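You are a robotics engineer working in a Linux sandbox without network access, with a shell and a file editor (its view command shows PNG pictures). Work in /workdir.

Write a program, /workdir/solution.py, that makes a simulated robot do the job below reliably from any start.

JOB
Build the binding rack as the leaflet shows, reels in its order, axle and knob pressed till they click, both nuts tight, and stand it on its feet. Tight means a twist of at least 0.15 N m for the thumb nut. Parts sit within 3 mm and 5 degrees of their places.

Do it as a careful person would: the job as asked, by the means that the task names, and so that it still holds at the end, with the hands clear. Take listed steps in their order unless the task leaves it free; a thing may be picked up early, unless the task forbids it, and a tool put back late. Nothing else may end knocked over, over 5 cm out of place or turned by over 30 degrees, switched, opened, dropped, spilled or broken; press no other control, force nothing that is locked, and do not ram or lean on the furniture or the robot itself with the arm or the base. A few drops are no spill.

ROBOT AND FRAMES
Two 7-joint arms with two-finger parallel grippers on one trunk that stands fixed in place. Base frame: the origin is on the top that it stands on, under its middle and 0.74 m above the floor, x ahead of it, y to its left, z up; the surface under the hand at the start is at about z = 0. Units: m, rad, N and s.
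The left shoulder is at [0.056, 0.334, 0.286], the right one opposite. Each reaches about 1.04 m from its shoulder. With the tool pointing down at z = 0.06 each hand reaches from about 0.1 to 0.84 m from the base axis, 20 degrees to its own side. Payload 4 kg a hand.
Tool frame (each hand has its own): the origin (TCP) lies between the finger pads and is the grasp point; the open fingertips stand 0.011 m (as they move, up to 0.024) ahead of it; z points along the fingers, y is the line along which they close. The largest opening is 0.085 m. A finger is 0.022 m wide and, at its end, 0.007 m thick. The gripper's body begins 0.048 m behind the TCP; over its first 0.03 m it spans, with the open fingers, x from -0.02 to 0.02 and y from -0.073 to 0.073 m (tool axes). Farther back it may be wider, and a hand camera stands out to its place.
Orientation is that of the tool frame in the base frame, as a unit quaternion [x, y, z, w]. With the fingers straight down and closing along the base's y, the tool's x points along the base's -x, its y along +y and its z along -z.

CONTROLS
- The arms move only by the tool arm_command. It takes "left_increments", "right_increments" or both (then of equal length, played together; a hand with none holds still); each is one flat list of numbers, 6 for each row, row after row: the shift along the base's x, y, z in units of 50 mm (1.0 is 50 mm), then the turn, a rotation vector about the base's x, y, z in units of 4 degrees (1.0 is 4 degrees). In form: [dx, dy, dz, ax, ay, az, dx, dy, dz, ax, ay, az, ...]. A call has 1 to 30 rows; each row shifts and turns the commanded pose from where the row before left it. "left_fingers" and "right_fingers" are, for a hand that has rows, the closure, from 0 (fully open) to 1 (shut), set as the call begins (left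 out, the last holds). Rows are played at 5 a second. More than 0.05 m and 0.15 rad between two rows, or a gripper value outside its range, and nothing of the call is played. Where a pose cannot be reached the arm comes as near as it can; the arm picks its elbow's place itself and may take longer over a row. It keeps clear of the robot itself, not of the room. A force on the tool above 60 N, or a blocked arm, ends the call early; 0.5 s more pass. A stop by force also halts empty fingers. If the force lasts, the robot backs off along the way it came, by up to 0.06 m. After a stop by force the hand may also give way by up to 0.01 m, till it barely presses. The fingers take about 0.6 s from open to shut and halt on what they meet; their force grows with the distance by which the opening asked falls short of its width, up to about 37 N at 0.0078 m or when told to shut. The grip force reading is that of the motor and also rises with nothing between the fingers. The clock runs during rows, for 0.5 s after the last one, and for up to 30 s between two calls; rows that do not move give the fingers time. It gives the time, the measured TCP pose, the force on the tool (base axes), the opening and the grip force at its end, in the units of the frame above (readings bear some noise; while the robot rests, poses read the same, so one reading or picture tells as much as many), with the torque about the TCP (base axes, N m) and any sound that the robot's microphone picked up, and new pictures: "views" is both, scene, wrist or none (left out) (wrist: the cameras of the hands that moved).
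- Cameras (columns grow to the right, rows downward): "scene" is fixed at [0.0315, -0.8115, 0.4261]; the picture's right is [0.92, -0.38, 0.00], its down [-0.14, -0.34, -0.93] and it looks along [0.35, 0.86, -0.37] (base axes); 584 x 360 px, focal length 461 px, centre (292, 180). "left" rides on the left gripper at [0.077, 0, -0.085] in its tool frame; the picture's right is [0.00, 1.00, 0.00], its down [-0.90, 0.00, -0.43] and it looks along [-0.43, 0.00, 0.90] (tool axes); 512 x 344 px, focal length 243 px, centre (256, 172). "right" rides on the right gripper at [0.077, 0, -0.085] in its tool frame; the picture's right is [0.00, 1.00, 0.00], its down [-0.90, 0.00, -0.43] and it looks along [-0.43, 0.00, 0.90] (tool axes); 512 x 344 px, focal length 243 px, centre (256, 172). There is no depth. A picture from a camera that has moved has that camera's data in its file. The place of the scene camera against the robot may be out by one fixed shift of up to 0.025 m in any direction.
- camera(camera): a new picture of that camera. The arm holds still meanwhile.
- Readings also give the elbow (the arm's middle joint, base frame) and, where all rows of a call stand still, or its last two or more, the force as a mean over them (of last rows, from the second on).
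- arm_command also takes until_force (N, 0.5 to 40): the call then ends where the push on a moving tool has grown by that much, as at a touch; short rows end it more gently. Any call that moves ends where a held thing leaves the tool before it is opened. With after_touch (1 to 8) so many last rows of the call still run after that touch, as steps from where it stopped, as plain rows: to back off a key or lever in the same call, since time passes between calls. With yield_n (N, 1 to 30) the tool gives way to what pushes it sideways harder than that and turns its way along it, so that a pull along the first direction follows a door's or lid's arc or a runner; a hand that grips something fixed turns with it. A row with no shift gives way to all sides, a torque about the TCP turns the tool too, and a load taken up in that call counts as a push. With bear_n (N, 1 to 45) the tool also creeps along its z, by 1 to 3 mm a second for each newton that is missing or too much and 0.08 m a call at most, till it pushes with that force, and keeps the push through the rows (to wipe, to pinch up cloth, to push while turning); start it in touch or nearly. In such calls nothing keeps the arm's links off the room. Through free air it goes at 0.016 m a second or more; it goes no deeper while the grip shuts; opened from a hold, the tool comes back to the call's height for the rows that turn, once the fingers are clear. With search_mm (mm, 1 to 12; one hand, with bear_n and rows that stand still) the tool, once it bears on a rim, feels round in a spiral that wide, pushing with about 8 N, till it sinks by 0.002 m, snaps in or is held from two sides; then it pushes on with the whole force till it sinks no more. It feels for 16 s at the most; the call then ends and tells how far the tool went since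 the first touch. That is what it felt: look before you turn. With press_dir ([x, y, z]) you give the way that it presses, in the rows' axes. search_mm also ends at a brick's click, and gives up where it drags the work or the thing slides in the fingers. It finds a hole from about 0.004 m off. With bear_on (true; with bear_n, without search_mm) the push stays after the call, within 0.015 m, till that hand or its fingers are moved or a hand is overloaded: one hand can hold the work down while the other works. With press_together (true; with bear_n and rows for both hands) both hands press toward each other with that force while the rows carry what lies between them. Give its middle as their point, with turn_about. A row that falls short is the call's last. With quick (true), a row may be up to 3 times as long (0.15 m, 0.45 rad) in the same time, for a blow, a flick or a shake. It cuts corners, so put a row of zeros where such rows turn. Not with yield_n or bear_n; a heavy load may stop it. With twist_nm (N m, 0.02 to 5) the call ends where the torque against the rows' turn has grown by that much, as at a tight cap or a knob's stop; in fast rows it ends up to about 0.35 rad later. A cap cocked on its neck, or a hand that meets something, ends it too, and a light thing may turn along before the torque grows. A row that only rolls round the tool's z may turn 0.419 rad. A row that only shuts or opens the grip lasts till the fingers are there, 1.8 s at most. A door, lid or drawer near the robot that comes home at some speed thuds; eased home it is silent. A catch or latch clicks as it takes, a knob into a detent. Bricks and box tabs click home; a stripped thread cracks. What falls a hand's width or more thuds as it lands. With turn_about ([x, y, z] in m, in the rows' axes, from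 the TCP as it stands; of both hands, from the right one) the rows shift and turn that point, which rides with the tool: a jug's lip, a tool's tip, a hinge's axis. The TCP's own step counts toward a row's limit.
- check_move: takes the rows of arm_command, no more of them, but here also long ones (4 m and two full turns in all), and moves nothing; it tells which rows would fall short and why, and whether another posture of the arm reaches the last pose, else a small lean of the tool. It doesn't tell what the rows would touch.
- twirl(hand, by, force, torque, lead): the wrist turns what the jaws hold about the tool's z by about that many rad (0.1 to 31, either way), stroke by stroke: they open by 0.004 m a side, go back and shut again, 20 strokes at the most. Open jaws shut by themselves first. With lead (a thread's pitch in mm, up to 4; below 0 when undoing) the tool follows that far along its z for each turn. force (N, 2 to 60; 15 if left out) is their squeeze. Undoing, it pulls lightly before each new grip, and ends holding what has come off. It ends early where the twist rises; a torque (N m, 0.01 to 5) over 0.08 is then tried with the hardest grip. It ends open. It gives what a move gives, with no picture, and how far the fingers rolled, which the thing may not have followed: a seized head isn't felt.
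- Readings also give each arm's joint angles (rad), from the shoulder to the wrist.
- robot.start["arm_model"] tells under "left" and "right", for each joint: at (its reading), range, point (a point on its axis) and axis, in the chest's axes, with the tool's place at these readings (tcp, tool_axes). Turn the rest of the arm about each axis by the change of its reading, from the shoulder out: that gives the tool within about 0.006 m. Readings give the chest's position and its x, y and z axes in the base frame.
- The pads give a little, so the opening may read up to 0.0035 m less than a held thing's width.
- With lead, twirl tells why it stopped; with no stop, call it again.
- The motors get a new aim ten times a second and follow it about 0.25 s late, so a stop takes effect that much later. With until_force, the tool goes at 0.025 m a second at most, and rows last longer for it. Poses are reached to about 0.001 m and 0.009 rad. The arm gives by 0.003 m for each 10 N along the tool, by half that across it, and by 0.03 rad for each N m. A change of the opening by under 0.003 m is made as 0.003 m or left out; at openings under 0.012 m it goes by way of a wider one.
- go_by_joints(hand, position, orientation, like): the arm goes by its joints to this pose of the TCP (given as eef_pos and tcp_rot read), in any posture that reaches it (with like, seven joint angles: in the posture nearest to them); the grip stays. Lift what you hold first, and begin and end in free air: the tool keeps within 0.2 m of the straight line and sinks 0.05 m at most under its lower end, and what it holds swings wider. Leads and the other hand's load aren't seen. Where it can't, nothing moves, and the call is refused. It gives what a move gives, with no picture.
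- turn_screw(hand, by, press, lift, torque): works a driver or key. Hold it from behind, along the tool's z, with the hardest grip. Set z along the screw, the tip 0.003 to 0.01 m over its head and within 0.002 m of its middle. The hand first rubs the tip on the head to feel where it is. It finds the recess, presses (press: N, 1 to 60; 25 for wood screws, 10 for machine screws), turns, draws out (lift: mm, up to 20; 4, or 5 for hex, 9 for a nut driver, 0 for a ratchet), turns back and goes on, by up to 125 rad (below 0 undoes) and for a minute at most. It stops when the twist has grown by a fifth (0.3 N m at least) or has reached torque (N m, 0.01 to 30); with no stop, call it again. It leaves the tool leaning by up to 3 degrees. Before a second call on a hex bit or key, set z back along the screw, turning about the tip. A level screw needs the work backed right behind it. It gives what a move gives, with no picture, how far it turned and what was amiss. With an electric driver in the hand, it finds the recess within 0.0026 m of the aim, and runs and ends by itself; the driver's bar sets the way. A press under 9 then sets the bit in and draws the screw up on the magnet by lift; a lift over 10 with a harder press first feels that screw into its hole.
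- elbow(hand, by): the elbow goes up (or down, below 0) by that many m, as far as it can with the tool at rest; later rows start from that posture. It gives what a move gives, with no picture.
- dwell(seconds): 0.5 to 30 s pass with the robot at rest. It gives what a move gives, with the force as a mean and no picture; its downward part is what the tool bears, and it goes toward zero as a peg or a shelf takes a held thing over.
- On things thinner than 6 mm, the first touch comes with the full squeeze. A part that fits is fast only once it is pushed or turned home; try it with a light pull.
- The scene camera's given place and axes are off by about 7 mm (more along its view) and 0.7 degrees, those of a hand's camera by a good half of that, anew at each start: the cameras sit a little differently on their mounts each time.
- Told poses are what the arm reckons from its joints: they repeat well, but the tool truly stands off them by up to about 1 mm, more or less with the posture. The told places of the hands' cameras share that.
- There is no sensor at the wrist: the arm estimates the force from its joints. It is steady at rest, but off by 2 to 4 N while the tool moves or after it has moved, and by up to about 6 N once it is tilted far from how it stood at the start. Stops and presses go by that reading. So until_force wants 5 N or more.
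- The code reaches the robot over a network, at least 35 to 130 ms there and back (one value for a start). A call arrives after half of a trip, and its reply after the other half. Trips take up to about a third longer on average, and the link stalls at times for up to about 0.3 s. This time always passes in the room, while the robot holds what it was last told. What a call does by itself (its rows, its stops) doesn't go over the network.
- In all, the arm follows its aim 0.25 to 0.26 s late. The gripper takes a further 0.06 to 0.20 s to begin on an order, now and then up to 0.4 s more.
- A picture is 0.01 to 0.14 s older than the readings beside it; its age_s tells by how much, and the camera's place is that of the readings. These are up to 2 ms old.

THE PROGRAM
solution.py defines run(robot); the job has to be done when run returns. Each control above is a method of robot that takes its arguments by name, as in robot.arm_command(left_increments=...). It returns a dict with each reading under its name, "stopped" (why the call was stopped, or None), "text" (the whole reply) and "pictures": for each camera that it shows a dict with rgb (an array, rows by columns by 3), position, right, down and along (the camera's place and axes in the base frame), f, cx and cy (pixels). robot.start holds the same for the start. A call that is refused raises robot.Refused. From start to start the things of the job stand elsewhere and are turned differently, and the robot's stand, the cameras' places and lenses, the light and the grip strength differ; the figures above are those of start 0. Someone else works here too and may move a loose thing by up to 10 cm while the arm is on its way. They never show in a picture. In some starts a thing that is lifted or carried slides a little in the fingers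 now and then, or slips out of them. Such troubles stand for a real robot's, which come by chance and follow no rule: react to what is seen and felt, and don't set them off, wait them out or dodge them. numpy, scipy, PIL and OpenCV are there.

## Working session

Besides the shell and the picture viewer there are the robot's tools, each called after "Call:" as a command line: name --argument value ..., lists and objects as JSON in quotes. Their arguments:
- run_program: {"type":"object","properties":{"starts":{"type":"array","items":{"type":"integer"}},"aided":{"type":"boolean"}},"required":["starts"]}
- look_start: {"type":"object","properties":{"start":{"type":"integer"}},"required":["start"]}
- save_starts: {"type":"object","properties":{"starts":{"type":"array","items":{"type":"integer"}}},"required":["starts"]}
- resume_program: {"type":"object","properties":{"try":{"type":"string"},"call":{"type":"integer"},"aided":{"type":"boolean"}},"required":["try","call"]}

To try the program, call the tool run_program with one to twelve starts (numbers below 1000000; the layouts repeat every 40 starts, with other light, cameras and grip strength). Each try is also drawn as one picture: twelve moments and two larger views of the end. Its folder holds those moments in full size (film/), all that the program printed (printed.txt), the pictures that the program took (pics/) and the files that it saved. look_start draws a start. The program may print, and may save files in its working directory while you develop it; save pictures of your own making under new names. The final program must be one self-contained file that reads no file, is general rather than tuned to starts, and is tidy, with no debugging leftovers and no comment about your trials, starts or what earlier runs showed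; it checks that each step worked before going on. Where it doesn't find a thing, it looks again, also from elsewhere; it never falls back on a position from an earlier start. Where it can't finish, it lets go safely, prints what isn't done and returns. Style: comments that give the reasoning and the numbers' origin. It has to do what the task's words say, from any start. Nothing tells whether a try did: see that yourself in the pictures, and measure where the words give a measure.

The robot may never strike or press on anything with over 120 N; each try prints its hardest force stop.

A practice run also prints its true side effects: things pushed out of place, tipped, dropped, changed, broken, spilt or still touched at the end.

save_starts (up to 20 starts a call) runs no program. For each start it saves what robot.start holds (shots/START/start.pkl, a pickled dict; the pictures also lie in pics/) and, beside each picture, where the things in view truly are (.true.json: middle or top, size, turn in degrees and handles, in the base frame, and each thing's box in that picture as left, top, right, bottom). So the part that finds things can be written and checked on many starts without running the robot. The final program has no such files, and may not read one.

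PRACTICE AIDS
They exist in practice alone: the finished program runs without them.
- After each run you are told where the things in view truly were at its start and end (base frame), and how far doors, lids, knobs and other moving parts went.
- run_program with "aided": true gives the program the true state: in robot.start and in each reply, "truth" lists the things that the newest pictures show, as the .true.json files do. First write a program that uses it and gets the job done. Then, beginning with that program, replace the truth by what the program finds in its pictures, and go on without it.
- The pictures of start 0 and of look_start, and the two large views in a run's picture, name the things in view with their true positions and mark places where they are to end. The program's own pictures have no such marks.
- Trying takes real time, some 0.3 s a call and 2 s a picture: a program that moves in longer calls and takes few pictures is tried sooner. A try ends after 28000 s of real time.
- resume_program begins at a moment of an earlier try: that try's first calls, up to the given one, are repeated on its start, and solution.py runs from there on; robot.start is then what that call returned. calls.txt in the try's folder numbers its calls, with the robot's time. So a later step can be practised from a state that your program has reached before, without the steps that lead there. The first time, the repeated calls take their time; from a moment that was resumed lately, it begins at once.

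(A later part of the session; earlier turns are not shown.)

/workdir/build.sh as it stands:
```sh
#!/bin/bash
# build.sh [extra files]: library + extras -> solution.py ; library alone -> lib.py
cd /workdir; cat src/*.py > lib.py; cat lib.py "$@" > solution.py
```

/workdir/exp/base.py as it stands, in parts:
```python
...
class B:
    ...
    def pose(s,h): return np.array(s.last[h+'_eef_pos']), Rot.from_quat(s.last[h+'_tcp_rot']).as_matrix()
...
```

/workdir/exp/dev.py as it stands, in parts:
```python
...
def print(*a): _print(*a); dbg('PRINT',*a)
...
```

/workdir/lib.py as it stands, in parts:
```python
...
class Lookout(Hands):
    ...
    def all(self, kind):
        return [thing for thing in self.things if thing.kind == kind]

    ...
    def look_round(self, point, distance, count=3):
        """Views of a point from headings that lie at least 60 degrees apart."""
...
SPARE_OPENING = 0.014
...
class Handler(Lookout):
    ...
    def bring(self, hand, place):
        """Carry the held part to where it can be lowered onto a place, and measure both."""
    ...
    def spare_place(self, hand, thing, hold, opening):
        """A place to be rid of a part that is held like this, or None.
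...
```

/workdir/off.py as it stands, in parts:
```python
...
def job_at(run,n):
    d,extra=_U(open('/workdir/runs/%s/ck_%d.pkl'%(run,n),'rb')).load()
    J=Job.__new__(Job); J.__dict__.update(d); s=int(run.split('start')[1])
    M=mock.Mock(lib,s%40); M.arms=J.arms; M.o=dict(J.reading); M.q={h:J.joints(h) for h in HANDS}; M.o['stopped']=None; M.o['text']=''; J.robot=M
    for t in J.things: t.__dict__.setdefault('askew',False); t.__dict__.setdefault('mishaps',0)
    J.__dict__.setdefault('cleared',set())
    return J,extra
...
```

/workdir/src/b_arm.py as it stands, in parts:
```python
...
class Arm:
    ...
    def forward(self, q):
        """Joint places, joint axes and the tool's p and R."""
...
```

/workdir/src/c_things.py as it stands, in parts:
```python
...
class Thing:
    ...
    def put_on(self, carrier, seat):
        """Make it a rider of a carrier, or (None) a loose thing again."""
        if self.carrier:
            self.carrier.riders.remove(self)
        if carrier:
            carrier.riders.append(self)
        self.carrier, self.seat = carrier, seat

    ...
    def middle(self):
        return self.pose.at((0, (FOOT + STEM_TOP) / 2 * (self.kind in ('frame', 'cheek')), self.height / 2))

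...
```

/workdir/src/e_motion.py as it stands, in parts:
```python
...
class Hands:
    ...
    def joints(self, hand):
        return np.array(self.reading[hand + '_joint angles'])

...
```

```bash
cd /workdir && for f in $(grep -l "slipped out" runs/0{17,25,26,27,28}_*/dev.txt 2>/dev/null); do echo "== $f"; grep -B7 -A0 "slipped out" $f | cut -c1-210 | grep -v OFF; done 2>/dev/null | head -120
```

```text
== runs/017_start3/dev.txt
  File "solution.py", line 1465, in take
    self.move(hand, start)
    ~~~~~~~~~^^^^^^^^^^^^^
  File "solution.py", line 840, in move
    self.check_hold(hand)
    ~~~~~~~~~~~~~~~^^^^^^
  File "solution.py", line 888, in check_hold
    raise Slipped(f'the {thing.name} slipped out of the {hand} hand')
<run_path>.Slipped: the yellow reel slipped out of the left hand
== runs/017_start4/dev.txt
  File "solution.py", line 1543, in lower
    self.move(hand, self.pose(hand).raised(-height - 0.007), step=0.005, touch=TOUCH)
    ~~~~~~~~~^^^^^^^^^^^^^^^^^^^^^^^^^^^^^^^^^^^^^^^^^^^^^^^^^^^^^^^^^^^^^^^^^^^^^^^^
  File "solution.py", line 840, in move
    self.check_hold(hand)
    ~~~~~~~~~~~~~~~^^^^^^
  File "solution.py", line 888, in check_hold
    raise Slipped(f'the {thing.name} slipped out of the {hand} hand')
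<run_path>.Slipped: the spacer slipped out of the left hand
== runs/025_start3/dev.txt
    measure v113 red reel True 40/0.93 40/0.93 40/0.93 moved [ 0.   0.1 -0. ] turn [ 0. -0.  0.] est-true [-0.4 -0.1  0. ] tilt 0
  114 t192 r178 arm_c l 4  [ 0.1222 -0.0629  0.0391] F [-0.1  0.3  0.8] w 0.07  
  115 t194 r179 arm_c l 5 {'until_force': 10.0} [ 0.1224 -0.0626  0.0279] F [ 0.1 -0.1  1.4] w 0.07  
  116 t195 r180 arm_c l 3  [ 0.1218 -0.0636  0.0279] F [0.9 0.8 1.3] w 0.07  
  118 t197 r183 arm_c l 1 {'left_fingers': 1.0} [ 0.1219 -0.0635  0.0278] F [1.  0.6 1.4] w 0.0556  
  119 t199 r185 arm_c l 6  [ 0.122  -0.0632  0.0725] F [ 1.4  0.1 -1. ] w 0.0556  
  120 t200 r187 arm_c l 7  [ 0.1428 -0.0628  0.1274] F [-0.6 -0.3  1.3] w 0.0  ['stopped in row 4 (left hand): the held thing left the tool; the commanded pose is now the measured one']
PRINT Mishap: the red reel slipped out of the left hand
--
  286 t462 r478 arm_c l 7  [ 0.1644 -0.2509  0.0724] F [1.5 0.9 0.2] w 0.0376  
    measure v288 spacer True 25/0.88 25/0.88 25/0.88 moved [-0.1  0.2  0. ] turn [0. 0. 0.] est-true [-0.  -0.9  0. ] tilt 0
  289 t464 r481 arm_c l 4  [ 0.1651 -0.2504  0.0393] F [ 0.6  0.9 -1.1] w 0.0376  
  290 t466 r482 arm_c l 5 {'until_force': 10.0} [ 0.1652 -0.2506  0.0281] F [-0.4 -0.4  0.2] w 0.0376  
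  291 t467 r482 arm_c l 3  [ 0.1653 -0.2506  0.0279] F [-1.   1.  -0.1] w 0.0376  
  293 t469 r484 arm_c l 1 {'left_fingers': 1.0} [ 0.1653 -0.2506  0.028 ] F [-1.   1.   0.1] w 0.0219  
  294 t470 r486 arm_c l 6  [ 0.1653 -0.2509  0.0709] F [ 0.4  0.8 -1.4] w 0.0  ['stopped in row 6 (left hand): the held thing left the tool; the commanded pose is now the measured one']
PRINT Mishap: the spacer slipped out of the left hand
--
  528 t837 r1337 arm_c l 5 {'until_force': 10.0} [0.2659 0.3804 0.0286] F [ 0.2 -0.2 -0.8] w 0.0508  
  529 t838 r1338 arm_c l 3  [0.2674 0.38   0.0287] F [ 1.3 -0.1 -0.4] w 0.0508  
  531 t840 r1339 arm_c l 2  [0.2656 0.3807 0.0277] F [-0.8  0.6  0.3] w 0.0508  
  533 t841 r1340 arm_c l 2  [0.2671 0.3801 0.0286] F [0.  1.5 0.2] w 0.0508  
  535 t843 r1342 arm_c l 1 {'left_fingers': 1.0} [0.2671 0.3801 0.0285] F [0.3 1.3 0.5] w 0.036  
  536 t845 r1344 arm_c l 6  [0.2665 0.3799 0.0734] F [-0.2 -0.1 -0.3] w 0.036  
  537 t846 r1345 arm_c l 7  [0.2792 0.3801 0.1248] F [-0.1  1.1 -1. ] w 0.0  ['stopped in row 4 (left hand): the held thing left the tool; the commanded pose is now the measured one']
PRINT Mishap: the cheek slipped out of the left hand
== runs/025_start4/dev.txt
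  244 t410 r486 arm_c l 3  [ 0.1227 -0.1481  0.0275] F [ 2.5 -0.1  0.8] w 0.0368  
  246 t412 r488 arm_c l 1 {'left_fingers': 1.0} [ 0.1231 -0.1481  0.0281] F [ 2.4 -1.8  1.1] w 0.0224  
  247 t413 r490 arm_c l 6  [ 0.1226 -0.1474  0.0723] F [ 2.2 -0.5  0.3] w 0.0224  
  248 t415 r493 arm_c l 7  [ 0.1524 -0.1402  0.158 ] F [ 1.9 -2.1  0.8] w 0.0224  
## ckpt 248 lower 7
  249 t418 r497 go_by l   [0.3951 0.0885 0.2725] F [ 1.6 -1.1  2.1] w 0.0224 dq 0.00 
  250 t419 r499 go_by l   [0.422  0.154  0.2762] F [ 1.8 -1.7 -2.4] w 0.0 dq 0.20 ['heard: thud', 'stopped (left hand): the held thing left the tool; the commanded pose is now the measured one']
PRINT Mishap: the spacer slipped out of the left hand
--
    measure v296 purple reel True 40/0.95 40/0.97 40/0.97 moved [-0.3 -0.3 -0. ] turn [-0.  0.  0.] est-true [0.3 0.1 0. ] tilt 0
  297 t492 r580 arm_c l 4  [ 0.3197 -0.1345  0.0395] F [2.1 0.1 0.7] w 0.0705  
  298 t493 r581 arm_c l 5 {'until_force': 10.0} [ 0.3205 -0.1334  0.0279] F [3.6 0.  0.9] w 0.0705  
  299 t494 r582 arm_c l 3  [ 0.3206 -0.1345  0.0274] F [2.6 0.  0.1] w 0.0705  
  301 t497 r584 arm_c l 1 {'left_fingers': 1.0} [ 0.3207 -0.1344  0.0274] F [ 2.6  0.3 -0.2] w 0.0553  
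  302 t499 r586 arm_c l 6  [ 0.3206 -0.134   0.0729] F [ 2.  -2.4 -1.7] w 0.0553  
  303 t500 r588 arm_c l 7  [ 0.3413 -0.1119  0.1558] F [ 1.4 -0.8 -1.5] w 0.0104  ['heard: thud', 'stopped in row 7 (left hand): the held thing left the tool; the commanded pose is now the measured one']
PRINT Mishap: the purple reel slipped out of the left hand
== runs/026_start7/dev.txt
  48 t117 r113 arm_c l 30 {'until_force': 7.0} [0.2253 0.1089 0.2834] F [-0.9  0.8  0.4] w 0.0188  ["stopped in row 7 (left hand): the force on the tool changed by as much as was asked; the commanded pose now l
== feel_in SHORT sleeve [0.2171 0.105  0.197 ] False
  49 t119 r116 arm_c l 6  [0.2244 0.1089 0.2834] F [0.1 1.4 5.3] w 0.0188  
  50 t120 r119 arm_c l 6  [0.225  0.108  0.2836] F [-1.8  0.7  5.9] w 0.0188  
  51 t122 r121 arm_c l 6  [0.225  0.1095 0.2807] F [-1.6 -0.9  2.2] w 0.0188  
    feel_in -> True [0.2174 0.1055 0.1942] cpu 0
  52 t124 r124 arm_c l 30 {'until_force': 7.0} [0.2249 0.1092 0.2447] F [-0.1  1.   1.7] w 0.0  ['stopped in row 8 (left hand): the held thing left the tool; the commanded pose is now the measured one']
PRINT Mishap: the sleeve slipped out of the left hand
== runs/026_start8/dev.txt
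    measure_hold v75 sleeve None 40/0.95 40/0.95 40/0.95 41/0.95 41/0.95 41/0.95 moved [ 0.1  0.  -0.1] turn [-0.  -0.1 -0. ] est-true [-0.4 -0.4 -0.7] tilt 1
    measure v75 frame True 121/0.93 121/0.93 121/0.93 moved [-0.9 -0.7 -0. ] turn [-0.   0.   0.5] est-true [-0.5  0.8  0.5] tilt 0 dyaw -0.4
  76 t161 r172 arm_c l 6  [0.3362 0.1493 0.3143] F [-0.6  3.8  0.8] w 0.0183  
  77 t163 r174 arm_c l 3  [0.3369 0.15   0.3059] F [-1.9  2.  -0.5] w 0.0183  
  79 t164 r176 arm_c l 2  [0.3362 0.1495 0.307 ] F [-1.3  3.3 -1.3] w 0.0183  
  81 t172 r185 arm_c l 30 {'until_force': 7.0} [0.3359 0.1495 0.1591] F [ 0.   2.4 -0.2] w 0.0183  
  82 t173 r188 arm_c l 15 {'until_force': 7.0} [0.3362 0.1496 0.147 ] F [-0.5  2.1  0.5] w 0.0056  ["stopped in row 5 (left hand): the force on the tool changed by as much as was asked; the commanded pose now l
PRINT Mishap: the sleeve slipped out of the left hand
--
  203 t379 r424 go_by r   [ 0.2369 -0.5065  0.4496] F [ 1.7 -0.9  1.4] w 0.0853 dq 0.01 
  204 t383 r430 go_by l   [0.2836 0.166  0.2804] F [-0.8  3.1  0.7] w 0.0239 dq 0.01 
    measure_hold v206 nut None 17/0.76 17/0.76 17/0.76 17/0.76 17/0.71 17/0.71 moved [-0.1  0.   0.1] turn [-0.2  0.1 -0. ] est-true [-0.8  0.   0.8] tilt 1
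    measure v206 frame LOST 190/0.48 191/0.51 191/0.51 moved [ 0. -0.  0.] turn [0. 0. 0.] est-true [ 0.7 -0.2  0.5] tilt 0 dyaw 0.4
PRINT Mishap: the frame is no longer where it was
== find frame [0.2515 0.1871 0.    ] 2
  207 t387 r436 go_by l   [0.2602 0.4841 0.4317] F [ 0.4 -0.7 -0.1] w 0.0 dq 0.13 ['heard: thud', 'stopped (left hand): the held thing left the tool; the commanded pose is now the measured one']
PRINT Mishap: the nut slipped out of the left hand
--
  231 t425 r467 arm_c l 7  [0.2565 0.5074 0.0748] F [-1.5 -1.8 -2.2] w 0.04  
    measure v233 nut True 29/0.76 29/0.76 29/0.76 moved [-0.3 -0.3 -0. ] turn [-0. -0.  0.] est-true [ 0.3  0.1 -0.5] tilt 0
  234 t427 r469 arm_c l 4  [0.2557 0.5068 0.0404] F [-1.2 -1.4  0.7] w 0.04  
  235 t429 r470 arm_c l 5 {'until_force': 10.0} [0.2566 0.5072 0.0293] F [-0.9 -0.9  1.3] w 0.04  
  236 t430 r471 arm_c l 3  [0.2566 0.5073 0.0284] F [-0.1 -2.   0.3] w 0.04  
  238 t432 r472 arm_c l 1 {'left_fingers': 1.0} [0.2566 0.5073 0.0284] F [-0.2 -1.6  0.3] w 0.026  
  239 t434 r474 arm_c l 6  [0.2567 0.5068 0.0735] F [ 0.1 -2.3 -2.1] w 0.0  ['stopped in row 6 (left hand): the held thing left the tool; the commanded pose is now the measured one']
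PRINT Mishap: the nut slipped out of the left hand
== runs/028_start3/dev.txt
  63 t119 r139 arm_c l 7  [0.4561 0.2037 0.0725] F [-1.   0.8  0.4] w 0.0376  
    measure v65 spacer True 25/0.96 25/0.96 25/0.96 moved [ 0.2  0.3 -0. ] turn [-0. -0.  0.] est-true [ 0.9  0.5 -0. ] tilt 0
  66 t122 r142 arm_c l 4  [0.4562 0.2035 0.0403] F [-0.4  1.2  0.8] w 0.0376  
  67 t123 r144 arm_c l 6 {'until_force': 10.0} [0.4562 0.2037 0.0275] F [-1.3  0.3  1.2] w 0.0376  
  68 t124 r144 arm_c l 3  [0.4562 0.2037 0.0277] F [-1.3  0.4  1.2] w 0.0376  
  70 t126 r146 arm_c l 1 {'left_fingers': 1.0} [0.4562 0.2037 0.0277] F [-1.2  0.4  1.4] w 0.024  
  71 t128 r148 arm_c l 6  [0.4554 0.2027 0.0708] F [-1.3  1.7 -0.7] w 0.0  ['stopped in row 5 (left hand): the held thing left the tool; the commanded pose is now the measured one']
PRINT Mishap: the spacer slipped out of the left hand
```

```bash
cd /workdir && sed -n '/^  54[0-9] /,/^  60[0-3] /p' runs/028_start1/dev.txt | grep -v OFF | cut -c1-230 | head -90; echo ....; sed -n '/^  696 /,/^  722 /p' runs/028_start1/dev.txt | grep -v OFF| cut -c1-230
```

```text
  540 t862 r1040 go_by l   [0.4611 0.2985 0.2778] F [-0.1 -2.3 -1.2] w 0.0237 dq 0.03 
  541 t864 r1042 go_by l   [0.2359 0.5068 0.4505] F [-0.4 -1.1  0.3] w 0.0237 dq 0.06 
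  542 t868 r1044 go_by r   [ 0.4642 -0.1008  0.3152] F [-0.2 -0.6 -0.9] w 0.0851 dq 0.02 
  545 t873 r1048 go_by r   [ 0.4119 -0.0103  0.3139] F [ 0.5 -0.3  0.5] w 0.0851 dq 0.03 
  548 t877 r1051 go_by r   [ 0.3076 -0.0096  0.3144] F [ 0.  -0.5  0.1] w 0.0851 dq 0.07 
    best -> 4 bench 0.82 [ 0.3594 -0.101   0.007 ] cpu 0
    best -> 4 any 0.86 [ 0.3601 -0.1005  0.01  ] cpu 0
    best -> 1 bench 0.83 [ 0.3593 -0.1009  0.007 ] cpu 0
    find -> [ 0.3593 -0.1009  0.007 ] tilt 90  None est-true [-1.7  0.1  0. ] tilt 91 cpu 2
    rescue -> True cpu 10
    make_room -> cpu 12
  551 t881 r1061 arm_c r 1 {'right_fingers': 0.72} [ 0.3078 -0.0095  0.3143] F [ 0.  -0.5  0.1] w 0.0241  
  552 t886 r1065 go_by r   [ 0.3856 -0.1456  0.1599] F [-0.6  1.2  0.4] w 0.0241 dq 0.00 
== take axle [ 0.3053 -0.0092  0.007 ] right lean 48 side 120 cost 1.82
    measure v554 axle True 99/0.65 99/0.19 99/0.18 moved [-0.5 -0.7 -0. ] turn [-0.  -0.  -0.9] est-true [-2.2 -0.7  0. ] tilt 91
  555 t889 r1067 arm_c r 7  [ 0.3672 -0.1173  0.0742] F [-0.4 -1.   0.2] w 0.0241  
    measure v557 axle True 81/0.49 81/0.49 81/0.63 moved [ 2.4  0.7 -0. ] turn [-0.  -0.   0.2] est-true [0.2 0.  0. ] tilt 91
  558 t891 r1069 arm_c r 4  [ 0.3701 -0.1168  0.0412] F [-0.7 -0.1  2. ] w 0.0241  
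  559 t893 r1070 arm_c r 5 {'until_force': 10.0} [ 0.3707 -0.117   0.0292] F [0.3 0.1 1.6] w 0.0241  
  560 t894 r1071 arm_c r 3  [ 0.3699 -0.1161  0.0293] F [ 0.1 -0.2  0.2] w 0.0241  
  562 t896 r1073 arm_c r 1 {'right_fingers': 1.0} [ 0.3699 -0.1162  0.0294] F [ 0.2 -0.2  0.2] w 0.0096  
  563 t898 r1076 arm_c r 6  [ 0.3703 -0.1164  0.0752] F [-0.1  1.3 -0.7] w 0.0096  
  564 t900 r1078 arm_c r 7  [ 0.3858 -0.1464  0.1594] F [-0.3  0.9  1.4] w 0.0096  
## ckpt 564 lower 0
  565 t903 r1085 go_by r   [ 0.5019 -0.0412  0.3072] F [ 0.9  0.2 -1.2] w 0.0096 dq 0.01 
  566 t907 r1090 go_by r   [0.2599 0.3593 0.407 ] F [-0.4  0.3  0.6] w 0.0096 dq 0.01 
  567 t909 r1094 go_by r   [0.3048 0.3761 0.178 ] F [-0.3  0.1  0.1] w 0.0096 dq 0.03 
    measure_hold v569 axle None 35/0.86 35/0.86 35/0.86 35/0.86 35/0.86 35/0.86 35/0.69 35/0.69 35/0.86 35/0.43 35/0.43 35/0.69 35/0.86 35/0.86 35/0.86 moved [-0. -0. -0.] turn [-0.1  0.  -0. ] est-true [-0.8 -0.4 -0.5] tilt 1
    measure v569 holder True 129/0.96 129/0.95 129/0.95 moved [-0.8  1.   0. ] turn [0.  0.  0.2] 
  570 t913 r1100 arm_c r 7  [0.3519 0.4525 0.1579] F [-1.5 -1.1 -0.2] w 0.0096  
  571 t914 r1102 arm_c r 5 {'until_force': 7.0} [0.3515 0.4517 0.1456] F [ 0.9 -0.3  0.3] w 0.0096  
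  572 t915 r1104 arm_c r 3  [0.3515 0.4516 0.1447] F [ 1.2 -0.2  0.9] w 0.0096  
  574 t917 r1107 arm_c r 2  [0.3518 0.4531 0.145 ] F [1.  0.8 0. ] w 0.0096  
  576 t920 r1110 arm_c r 7 {'until_force': 7.0} [0.3518 0.4532 0.1402] F [-0.6  1.   0.5] w 0.0096  ["stopped in row 4 (right hand): the force on the tool changed by as much as was asked; the commanded pose now lies on the row's l
== feel_in SHORT axle [0.3641 0.4723 0.0162] True
  577 t922 r1114 arm_c r 6  [0.3522 0.4543 0.1401] F [ 0.5 -0.6  3.4] w 0.0096  
  578 t923 r1119 arm_c r 6  [0.3521 0.4522 0.14  ] F [ 0.1 -0.5  2.3] w 0.0096  
  579 t925 r1123 arm_c r 6  [0.3505 0.4527 0.1401] F [-0.7  0.8  4.1] w 0.0096  
  580 t927 r1127 arm_c r 6  [0.3534 0.4532 0.1397] F [ 0.4 -0.1  3.7] w 0.0096  
  581 t929 r1131 arm_c r 6  [0.3504 0.4543 0.1399] F [-0.2 -0.8  4.2] w 0.0096  
  582 t931 r1134 arm_c r 6  [0.3528 0.4559 0.1398] F [ 2.  -1.   3.2] w 0.0096  
  583 t933 r1137 arm_c r 6  [0.351  0.451  0.1397] F [ 1.6 -1.3  2.4] w 0.0096  
  584 t934 r1141 arm_c r 6  [0.3534 0.4546 0.1397] F [-1.1 -0.4  4.1] w 0.0096  
  585 t936 r1146 arm_c r 6  [0.3518 0.4553 0.1397] F [-0.8 -0.3  3.9] w 0.0096  
  586 t938 r1150 arm_c r 6  [0.3497 0.451  0.1398] F [-0.6  0.1  3.3] w 0.0096  
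  587 t940 r1154 arm_c r 6  [0.3514 0.4537 0.1399] F [-1.1 -0.8  4.4] w 0.0096  
  588 t942 r1157 arm_c r 6  [0.3506 0.4524 0.1398] F [-0.2 -1.2  3.9] w 0.0096  
  589 t944 r1161 arm_c r 6  [0.3539 0.4556 0.1395] F [-0.3  0.2  3.7] w 0.0096  
  590 t946 r1166 arm_c r 6  [0.3527 0.4513 0.1398] F [ 0.2 -0.7  4. ] w 0.0096  
  591 t947 r1170 arm_c r 6  [0.35   0.4523 0.1396] F [ 1.  -1.4  3.4] w 0.0096  
  592 t949 r1174 arm_c r 6  [0.3532 0.4531 0.1394] F [0.9 0.  4. ] w 0.0096  
  593 t951 r1177 arm_c r 6  [0.3515 0.4549 0.1394] F [-0.5 -0.8  3.7] w 0.0096  
  594 t953 r1181 arm_c r 6  [0.3543 0.4534 0.1392] F [ 1.  -0.4  3.4] w 0.0096  
  595 t955 r1184 arm_c r 6  [0.3519 0.452  0.1393] F [ 1.4 -0.6  3.2] w 0.0096  
  596 t956 r1188 arm_c r 6  [0.3524 0.4545 0.1394] F [-0.8 -0.7  3.6] w 0.0096  
  597 t958 r1193 arm_c r 6  [0.3543 0.4518 0.1393] F [0.8 1.5 3.8] w 0.0096  
  598 t960 r1196 arm_c r 6  [0.3501 0.4534 0.1394] F [0.1 0.8 4.2] w 0.0096  
  599 t962 r1200 arm_c r 6  [0.3545 0.4557 0.1392] F [-1.1 -1.3  2.9] w 0.0096  
  600 t964 r1203 arm_c r 6  [0.3509 0.4497 0.1393] F [ 0.1 -0.4  3.8] w 0.0096  
....
  696 t1121 r1420 arm_c r 6  [0.3513 0.4477 0.1399] F [0.2 0.6 2.9] w 0.0096  
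    feel_in -> False [0.3638 0.4665 0.0148] cpu 0
PRINT Mishap: the axle does not come to rest in its place
  697 t1122 r1422 arm_c r 4  [0.3508 0.4478 0.1578] F [-0.3 -0.9 -0.7] w 0.0096  
  698 t1124 r1425 arm_c r 7  [0.3046 0.3763 0.1789] F [0.6 1.1 1.2] w 0.0096  
== put_down right axle
    spare_place -> (None, array([ 0.3068, -0.0078,  0.011 ]), array([ 0.5, -0.9,  0. ])) cpu 0
## ckpt 698 lower 0
699 REFUSED go_by_joints it found no way there; nothing moved
  700 t1127 r1430 go_by r   [0.3212 0.424  0.238 ] F [ 0.4 -0.5 -0.1] w 0.0096 dq 0.03 
  701 t1129 r1433 go_by r   [0.3279 0.4206 0.2786] F [-0.8  0.8 -0.4] w 0.0096 dq 0.04 
  702 t1133 r1438 go_by r   [0.3901 0.2513 0.3363] F [ 0.2  1.3 -0.2] w 0.0096 dq 0.00 
  703 t1136 r1442 go_by r   [ 0.4799 -0.0385  0.3935] F [-0.7  0.7  0.2] w 0.0096 dq 0.01 
  704 t1137 r1443 go_by r   [ 0.4625 -0.0657  0.3586] F [1.3 0.2 1.2] w 0.0096 dq 0.03 
  705 t1139 r1446 go_by r   [ 0.3848 -0.2     0.0701] F [-0.6  0.1 -0.2] w 0.0096 dq 0.02 
    measure_hold v707 axle None 61/0.43 61/0.46 61/0.51 61/0.46 61/0.44 61/0.49 62/0.35 61/0.56 61/0.56 69/0.51 70/0.60 61/0.51 61/0.52 70/0.51 64/0.41 moved [ 1.1  0.  -4.6] turn [ 0.1 -0.1 -0.5] est-true [ 1.   2.6 -4.5] tilt 92
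  708 t1142 r1450 arm_c r 7  [ 0.3623 -0.1191  0.0542] F [ 0.2 -0.5  0.9] w 0.0096  
  709 t1144 r1453 arm_c r 5 {'until_force': 7.0} [ 0.3637 -0.119   0.0419] F [0.1 0.6 1.5] w 0.0096  
  710 t1145 r1455 arm_c r 3  [ 0.3635 -0.1199  0.0415] F [ 2.  -0.1  0.1] w 0.0096  
  712 t1147 r1457 arm_c r 2  [ 0.3632 -0.1186  0.0426] F [0.9 0.9 0. ] w 0.0096  
  714 t1150 r1460 arm_c r 10 {'until_force': 7.0} [ 0.3637 -0.1188  0.0287] F [ 0.6 -0.2  1.8] w 0.0096  ["stopped in row 6 (right hand): the force on the tool changed by as much as was asked; the commanded pose now lies on the ro
    lower -> axle off seat [ 0.2  0.2 -8.3] cpu 1
  715 t1151 r1461 arm_c r 1 {'right_fingers': 0.72} [ 0.3637 -0.1185  0.029 ] F [1.  1.1 2. ] w 0.0237  
  716 t1152 r1463 arm_c r 4  [ 0.3636 -0.1185  0.05  ] F [-0.1  0.6  1.3] w 0.0237  
  717 t1154 r1464 arm_c r 7  [ 0.3848 -0.1996  0.0699] F [0.8 0.  1.3] w 0.0237  
== find axle [ 0.3068 -0.0078  0.011 ] 0
  718 t1156 r1465 arm_c r 1 {'right_fingers': 0.0} [ 0.3846 -0.1995  0.0697] F [0.9 0.  1.3] w 0.0851  
  719 t1159 r1468 go_by r   [ 0.2773 -0.1621  0.2946] F [ 0.5 -0.9 -0.2] w 0.0851 dq 0.04 
  720 t1162 r1470 go_by r   [ 0.6245 -0.1161  0.428 ] F [-12.6  -5.5   3.5] w 0.084 dq 0.33 ['stops so far: 1, the hardest at 74 N', 'stopped (right hand): the force on the tool passed its limit at 74 N (the readings are from afte
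PRINT Mishap: the right arm was stopped (right hand): the force on the tool passed its limit at 74 N (the readings are from after the stop); the commanded pose is now the measured one
== find axle [ 0.3068 -0.0078  0.011 ] 0
  721 t1165 r1474 go_by r   [ 0.5753 -0.1442  0.4728] F [1.1 0.2 0.3] w 0.0851 dq 0.02 ['stops so far: 1, the hardest at 74 N']
  722 t1168 r1476 go_by r   [ 0.621  -0.2336  0.5558] F [0.5 0.6 0.8] w 0.0851 dq 0.08 ['stops so far: 1, the hardest at 74 N']
```

```bash
cd /workdir && ls runs/028_start1 | head -50; sed -n '718,723p' runs/028_start1/calls.txt | cut -c1-400; grep -n "passed its limit\|blocked" runs/02[5-8]_*/dev.txt | cut -c1-260
```

```text
calls.txt
ck_101.pkl
ck_129.pkl
ck_158.pkl
ck_191.pkl
ck_215.pkl
ck_248.pkl
ck_274.pkl
ck_304.pkl
ck_328.pkl
ck_361.pkl
ck_385.pkl
ck_392.pkl
ck_428.pkl
ck_43.pkl
ck_486.pkl
ck_526.pkl
ck_564.pkl
ck_602.pkl
ck_657.pkl
ck_67.pkl
ck_698.pkl
ck_746.pkl
ck_784.pkl
dev.txt
film.png
printed.txt
solution.py
start.pkl
718 1158.6 s go_by_joints
719 1162.2 s go_by_joints
720 1164.9 s go_by_joints
721 1167.9 s go_by_joints
722 1170.9 s go_by_joints
723 1173.8 s go_by_joints
runs/028_start1/dev.txt:803:  720 t1162 r1470 go_by r   [ 0.6245 -0.1161  0.428 ] F [-12.6  -5.5   3.5] w 0.084 dq 0.33 ['stops so far: 1, the hardest at 74 N', 'stopped (right hand): the force on the tool passed its limit at 74 N (the readings are from after 
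runs/028_start1/dev.txt:804:PRINT Mishap: the right arm was stopped (right hand): the force on the tool passed its limit at 74 N (the readings are from after the stop); the commanded pose is now the measured one
runs/028_start1/dev.txt:921:  808 t1316 r1685 go_by r   [ 0.6153 -0.0901  0.3616] F [-2.7  0.   1.8] w 0.0855 dq 0.76 ['stops so far: 2, the hardest at 74 N', 'stopped (right hand): the force on the tool passed its limit at 66 N (the readings are from after th
```

```bash
cd /workdir && sed -n '/^  720 /,/^  735 /p' runs/028_start1/dev.txt | cut -c1-330; grep -n "stops so far: 2" runs/028_start1/dev.txt | head -2 | cut -c1-330; grep -h -o "dq [0-9.]*" runs/02[58]_*/dev.txt | awk '{print int($2*10)/10}' | sort -n | uniq -c; grep -c REFUSED runs/028_*/dev.txt
```

```text
  720 t1162 r1470 go_by r   [ 0.6245 -0.1161  0.428 ] F [-12.6  -5.5   3.5] w 0.084 dq 0.33 ['stops so far: 1, the hardest at 74 N', 'stopped (right hand): the force on the tool passed its limit at 74 N (the readings are from after the stop); the commanded pose is now the measured on']
PRINT Mishap: the right arm was stopped (right hand): the force on the tool passed its limit at 74 N (the readings are from after the stop); the commanded pose is now the measured one
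== find axle [ 0.3068 -0.0078  0.011 ] 0
  721 t1165 r1474 go_by r   [ 0.5753 -0.1442  0.4728] F [1.1 0.2 0.3] w 0.0851 dq 0.02 ['stops so far: 1, the hardest at 74 N']
  722 t1168 r1476 go_by r   [ 0.621  -0.2336  0.5558] F [0.5 0.6 0.8] w 0.0851 dq 0.08 ['stops so far: 1, the hardest at 74 N']
  723 t1171 r1478 go_by r   [ 0.5466 -0.227   0.4851] F [ 0.5  0.  -0.3] w 0.0851 dq 0.02 ['stops so far: 1, the hardest at 74 N']
  724 t1174 r1481 go_by r   [ 0.4115 -0.009   0.3137] F [-0.4 -0.6  0.8] w 0.0851 dq 0.06 ['stops so far: 1, the hardest at 74 N']
  725 t1175 r1481 arm_c r 1  [ 0.4119 -0.0094  0.314 ] F [-0.5 -0.7  0.8] w 0.0851  ['stops so far: 1, the hardest at 74 N']
    OFF v726 binding reel [0.279, -0.132, 0.015] tilt 0 nearest yellow reel [ 11. -78.   0.]  
    OFF v726 binding reel [0.314, -0.09, 0.015] tilt 0 nearest red reel [-45.  71.   0.]  
  727 t1178 r1484 go_by r   [ 0.4643 -0.1007  0.3139] F [-0.3  1.9  0.3] w 0.0851 dq 0.02 ['stops so far: 1, the hardest at 74 N']
  728 t1179 r1484 arm_c r 1  [ 0.4642 -0.1005  0.3141] F [-0.4  1.8  0.3] w 0.0851  ['stops so far: 1, the hardest at 74 N']
    OFF v729 binding reel [0.279, -0.132, 0.015] tilt 0 nearest yellow reel [ 11. -78.   0.]  
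    OFF v729 binding reel [0.314, -0.09, 0.015] tilt 0 nearest red reel [-45.  71.   0.]  
  730 t1182 r1487 go_by r   [ 0.4123 -0.19    0.314 ] F [1.3 1.4 0. ] w 0.0851 dq 0.06 ['stops so far: 1, the hardest at 74 N']
  731 t1183 r1488 arm_c r 1  [ 0.4123 -0.1898  0.314 ] F [1.3 1.5 0. ] w 0.0851  ['stops so far: 1, the hardest at 74 N']
    OFF v732 binding reel [0.279, -0.132, 0.015] tilt 0 nearest yellow reel [ 11. -78.   0.]  
    OFF v732 binding reel [0.314, -0.09, 0.015] tilt 0 nearest red reel [-45.  71.   0.]  
    best -> 3 bench 0.83 [ 0.3569 -0.1013  0.007 ] cpu 0
    best -> 3 any 0.88 [ 0.358  -0.1012  0.0103] cpu 0
    best -> 1 bench 0.84 [ 0.3569 -0.1013  0.007 ] cpu 0
    find -> [ 0.3569 -0.1013  0.007 ] tilt 90  None est-true [-2.1  0.7  0. ] tilt 91 cpu 2
  733 t1186 r1491 arm_c r 1 {'right_fingers': 0.72} [ 0.4123 -0.1898  0.314 ] F [1.3 1.4 0. ] w 0.0237  ['stops so far: 1, the hardest at 74 N']
  734 t1196 r1499 go_by r   [ 0.3845 -0.1452  0.1595] F [-0.2 -0.5  1.5] w 0.0241 dq 0.00 ['stops so far: 1, the hardest at 74 N']
== take axle [ 0.3003 -0.011   0.007 ] right lean 48 side 122 cost 2.10
  735 t1197 r1500 arm_c r 1  [ 0.3845 -0.1451  0.1594] F [-0.2 -0.4  1.5] w 0.0241  ['stops so far: 1, the hardest at 74 N']
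921:  808 t1316 r1685 go_by r   [ 0.6153 -0.0901  0.3616] F [-2.7  0.   1.8] w 0.0855 dq 0.76 ['stops so far: 2, the hardest at 74 N', 'stopped (right hand): the force on the tool passed its limit at 66 N (the readings are from after the stop); the commanded pose is now the measured on']
   3369 0
    132 0.1
     14 0.2
      3 0.3
      1 0.7
runs/028_start0/dev.txt:0
runs/028_start1/dev.txt:2
runs/028_start10/dev.txt:2
runs/028_start12/dev.txt:1
runs/028_start2/dev.txt:3
runs/028_start3/dev.txt:0
runs/028_start4/dev.txt:1
runs/028_start5/dev.txt:0
runs/028_start6/dev.txt:0
runs/028_start7/dev.txt:2
runs/028_start8/dev.txt:1
runs/028_start9/dev.txt:1
```

```bash
cd /workdir && ./build.sh && cat > tmp/u1.py <<'E'
from off import *
J,_=job_at('028_start1',698); print(J.corner, J.all('leaflet')[0].pose.p)
h='right'; t=J.held[h]
pl=J.spare_place(h,t,J.hold[h],t.gripped+SPARE_OPENING)
J.look=lambda h: type('V',(),{'tool':J.pose(h)})(); J.measure_hold=lambda v,h:None
J.bring(h,pl); print(J.pose(h).p)
J.held[h]=None; t.put_on(None,pl.seat); t.lost=True; J.floor=0.23
g=J.robot.go_by_joints
def gb(**k):
    q0=J.joints(k['hand']); q1=np.array(k['like']); _,_,p,R=J.arms[k['hand']].forward(np.linspace(q0,q1,7))
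    print('go',q0.round(2),q1.round(2)); print(np.c_[p,R[:,:,2]].round(3)); return g(**k)
J.robot.go_by_joints=gb
J.look_round(np.append(t.middle[:2],0.02),0.34)
E
./py tmp/u1.py
```

```text
[0.65  0.745] [0.4376 0.0515 0.0019]
[ 0.3849 -0.1997  0.0702]
go [ 0.01  0.77  0.3   2.08  2.13 -1.1   0.16] [ 0.44  0.26  0.45  1.77  2.4  -1.   -0.67]
[[ 0.385 -0.2    0.07  -0.173  0.671 -0.721]
 [ 0.411 -0.197  0.093 -0.141  0.616 -0.775]
 [ 0.437 -0.192  0.122 -0.091  0.567 -0.818]
 [ 0.462 -0.184  0.156 -0.026  0.527 -0.849]
 [ 0.484 -0.174  0.197  0.05   0.498 -0.866]
 [ 0.503 -0.162  0.243  0.135  0.481 -0.866]
 [ 0.517 -0.15   0.294  0.224  0.476 -0.851]]
go [ 0.44  0.26  0.45  1.77  2.4  -1.   -0.67] [ 0.59  0.33  0.22  1.55  1.2   0.21 -0.18]
[[ 0.517 -0.15   0.294  0.224  0.476 -0.851]
 [ 0.588 -0.108  0.337  0.434  0.532 -0.727]
 [ 0.646 -0.083  0.387  0.611  0.535 -0.584]
 [ 0.692 -0.074  0.433  0.75   0.483 -0.452]
 [ 0.724 -0.079  0.467  0.851  0.385 -0.357]
 [ 0.742 -0.093  0.484  0.911  0.26  -0.32 ]
 [ 0.745 -0.109  0.481  0.928  0.13  -0.349]]
go [ 0.59  0.33  0.22  1.55  1.2   0.21 -0.18] [ 0.74  0.4   0.    1.32 -0.    1.41  0.31]
[[ 0.745 -0.109  0.481  0.928  0.13  -0.349]
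 [ 0.732 -0.119  0.458  0.899  0.018 -0.438]
 [ 0.702 -0.118  0.423  0.819 -0.059 -0.571]
 [ 0.653 -0.105  0.381  0.684 -0.092 -0.723]
 [ 0.587 -0.079  0.344  0.497 -0.082 -0.864]
 [ 0.505 -0.045  0.319  0.264 -0.045 -0.963]
 [ 0.412 -0.01   0.314 -0.    -0.    -1.   ]]
go [ 0.74  0.4   0.    1.32 -0.    1.41  0.31] [ 0.51  0.38  0.    1.36 -0.    1.4  -0.51]
[[ 0.412 -0.01   0.314 -0.    -0.    -1.   ]
 [ 0.422 -0.024  0.314  0.    -0.    -1.   ]
 [ 0.432 -0.039  0.314  0.    -0.    -1.   ]
 [ 0.441 -0.054  0.314  0.    -0.    -1.   ]
 [ 0.449 -0.069  0.314  0.    -0.    -1.   ]
 [ 0.457 -0.084  0.314  0.    -0.    -1.   ]
 [ 0.464 -0.1    0.314  0.     0.    -1.   ]]
go [ 0.51  0.38  0.    1.36 -0.    1.4  -0.51] [ 0.38  0.18  0.    1.64 -0.    1.32 -1.42]
[[ 0.464 -0.1    0.314  0.     0.    -1.   ]
 [ 0.457 -0.116  0.315  0.    -0.    -1.   ]
 [ 0.449 -0.132  0.316  0.    -0.    -1.   ]
 [ 0.441 -0.147  0.316  0.    -0.    -1.   ]
 [ 0.432 -0.162  0.316  0.    -0.    -1.   ]
 [ 0.422 -0.176  0.315  0.    -0.    -1.   ]
 [ 0.412 -0.19   0.314 -0.    -0.    -1.   ]]
```

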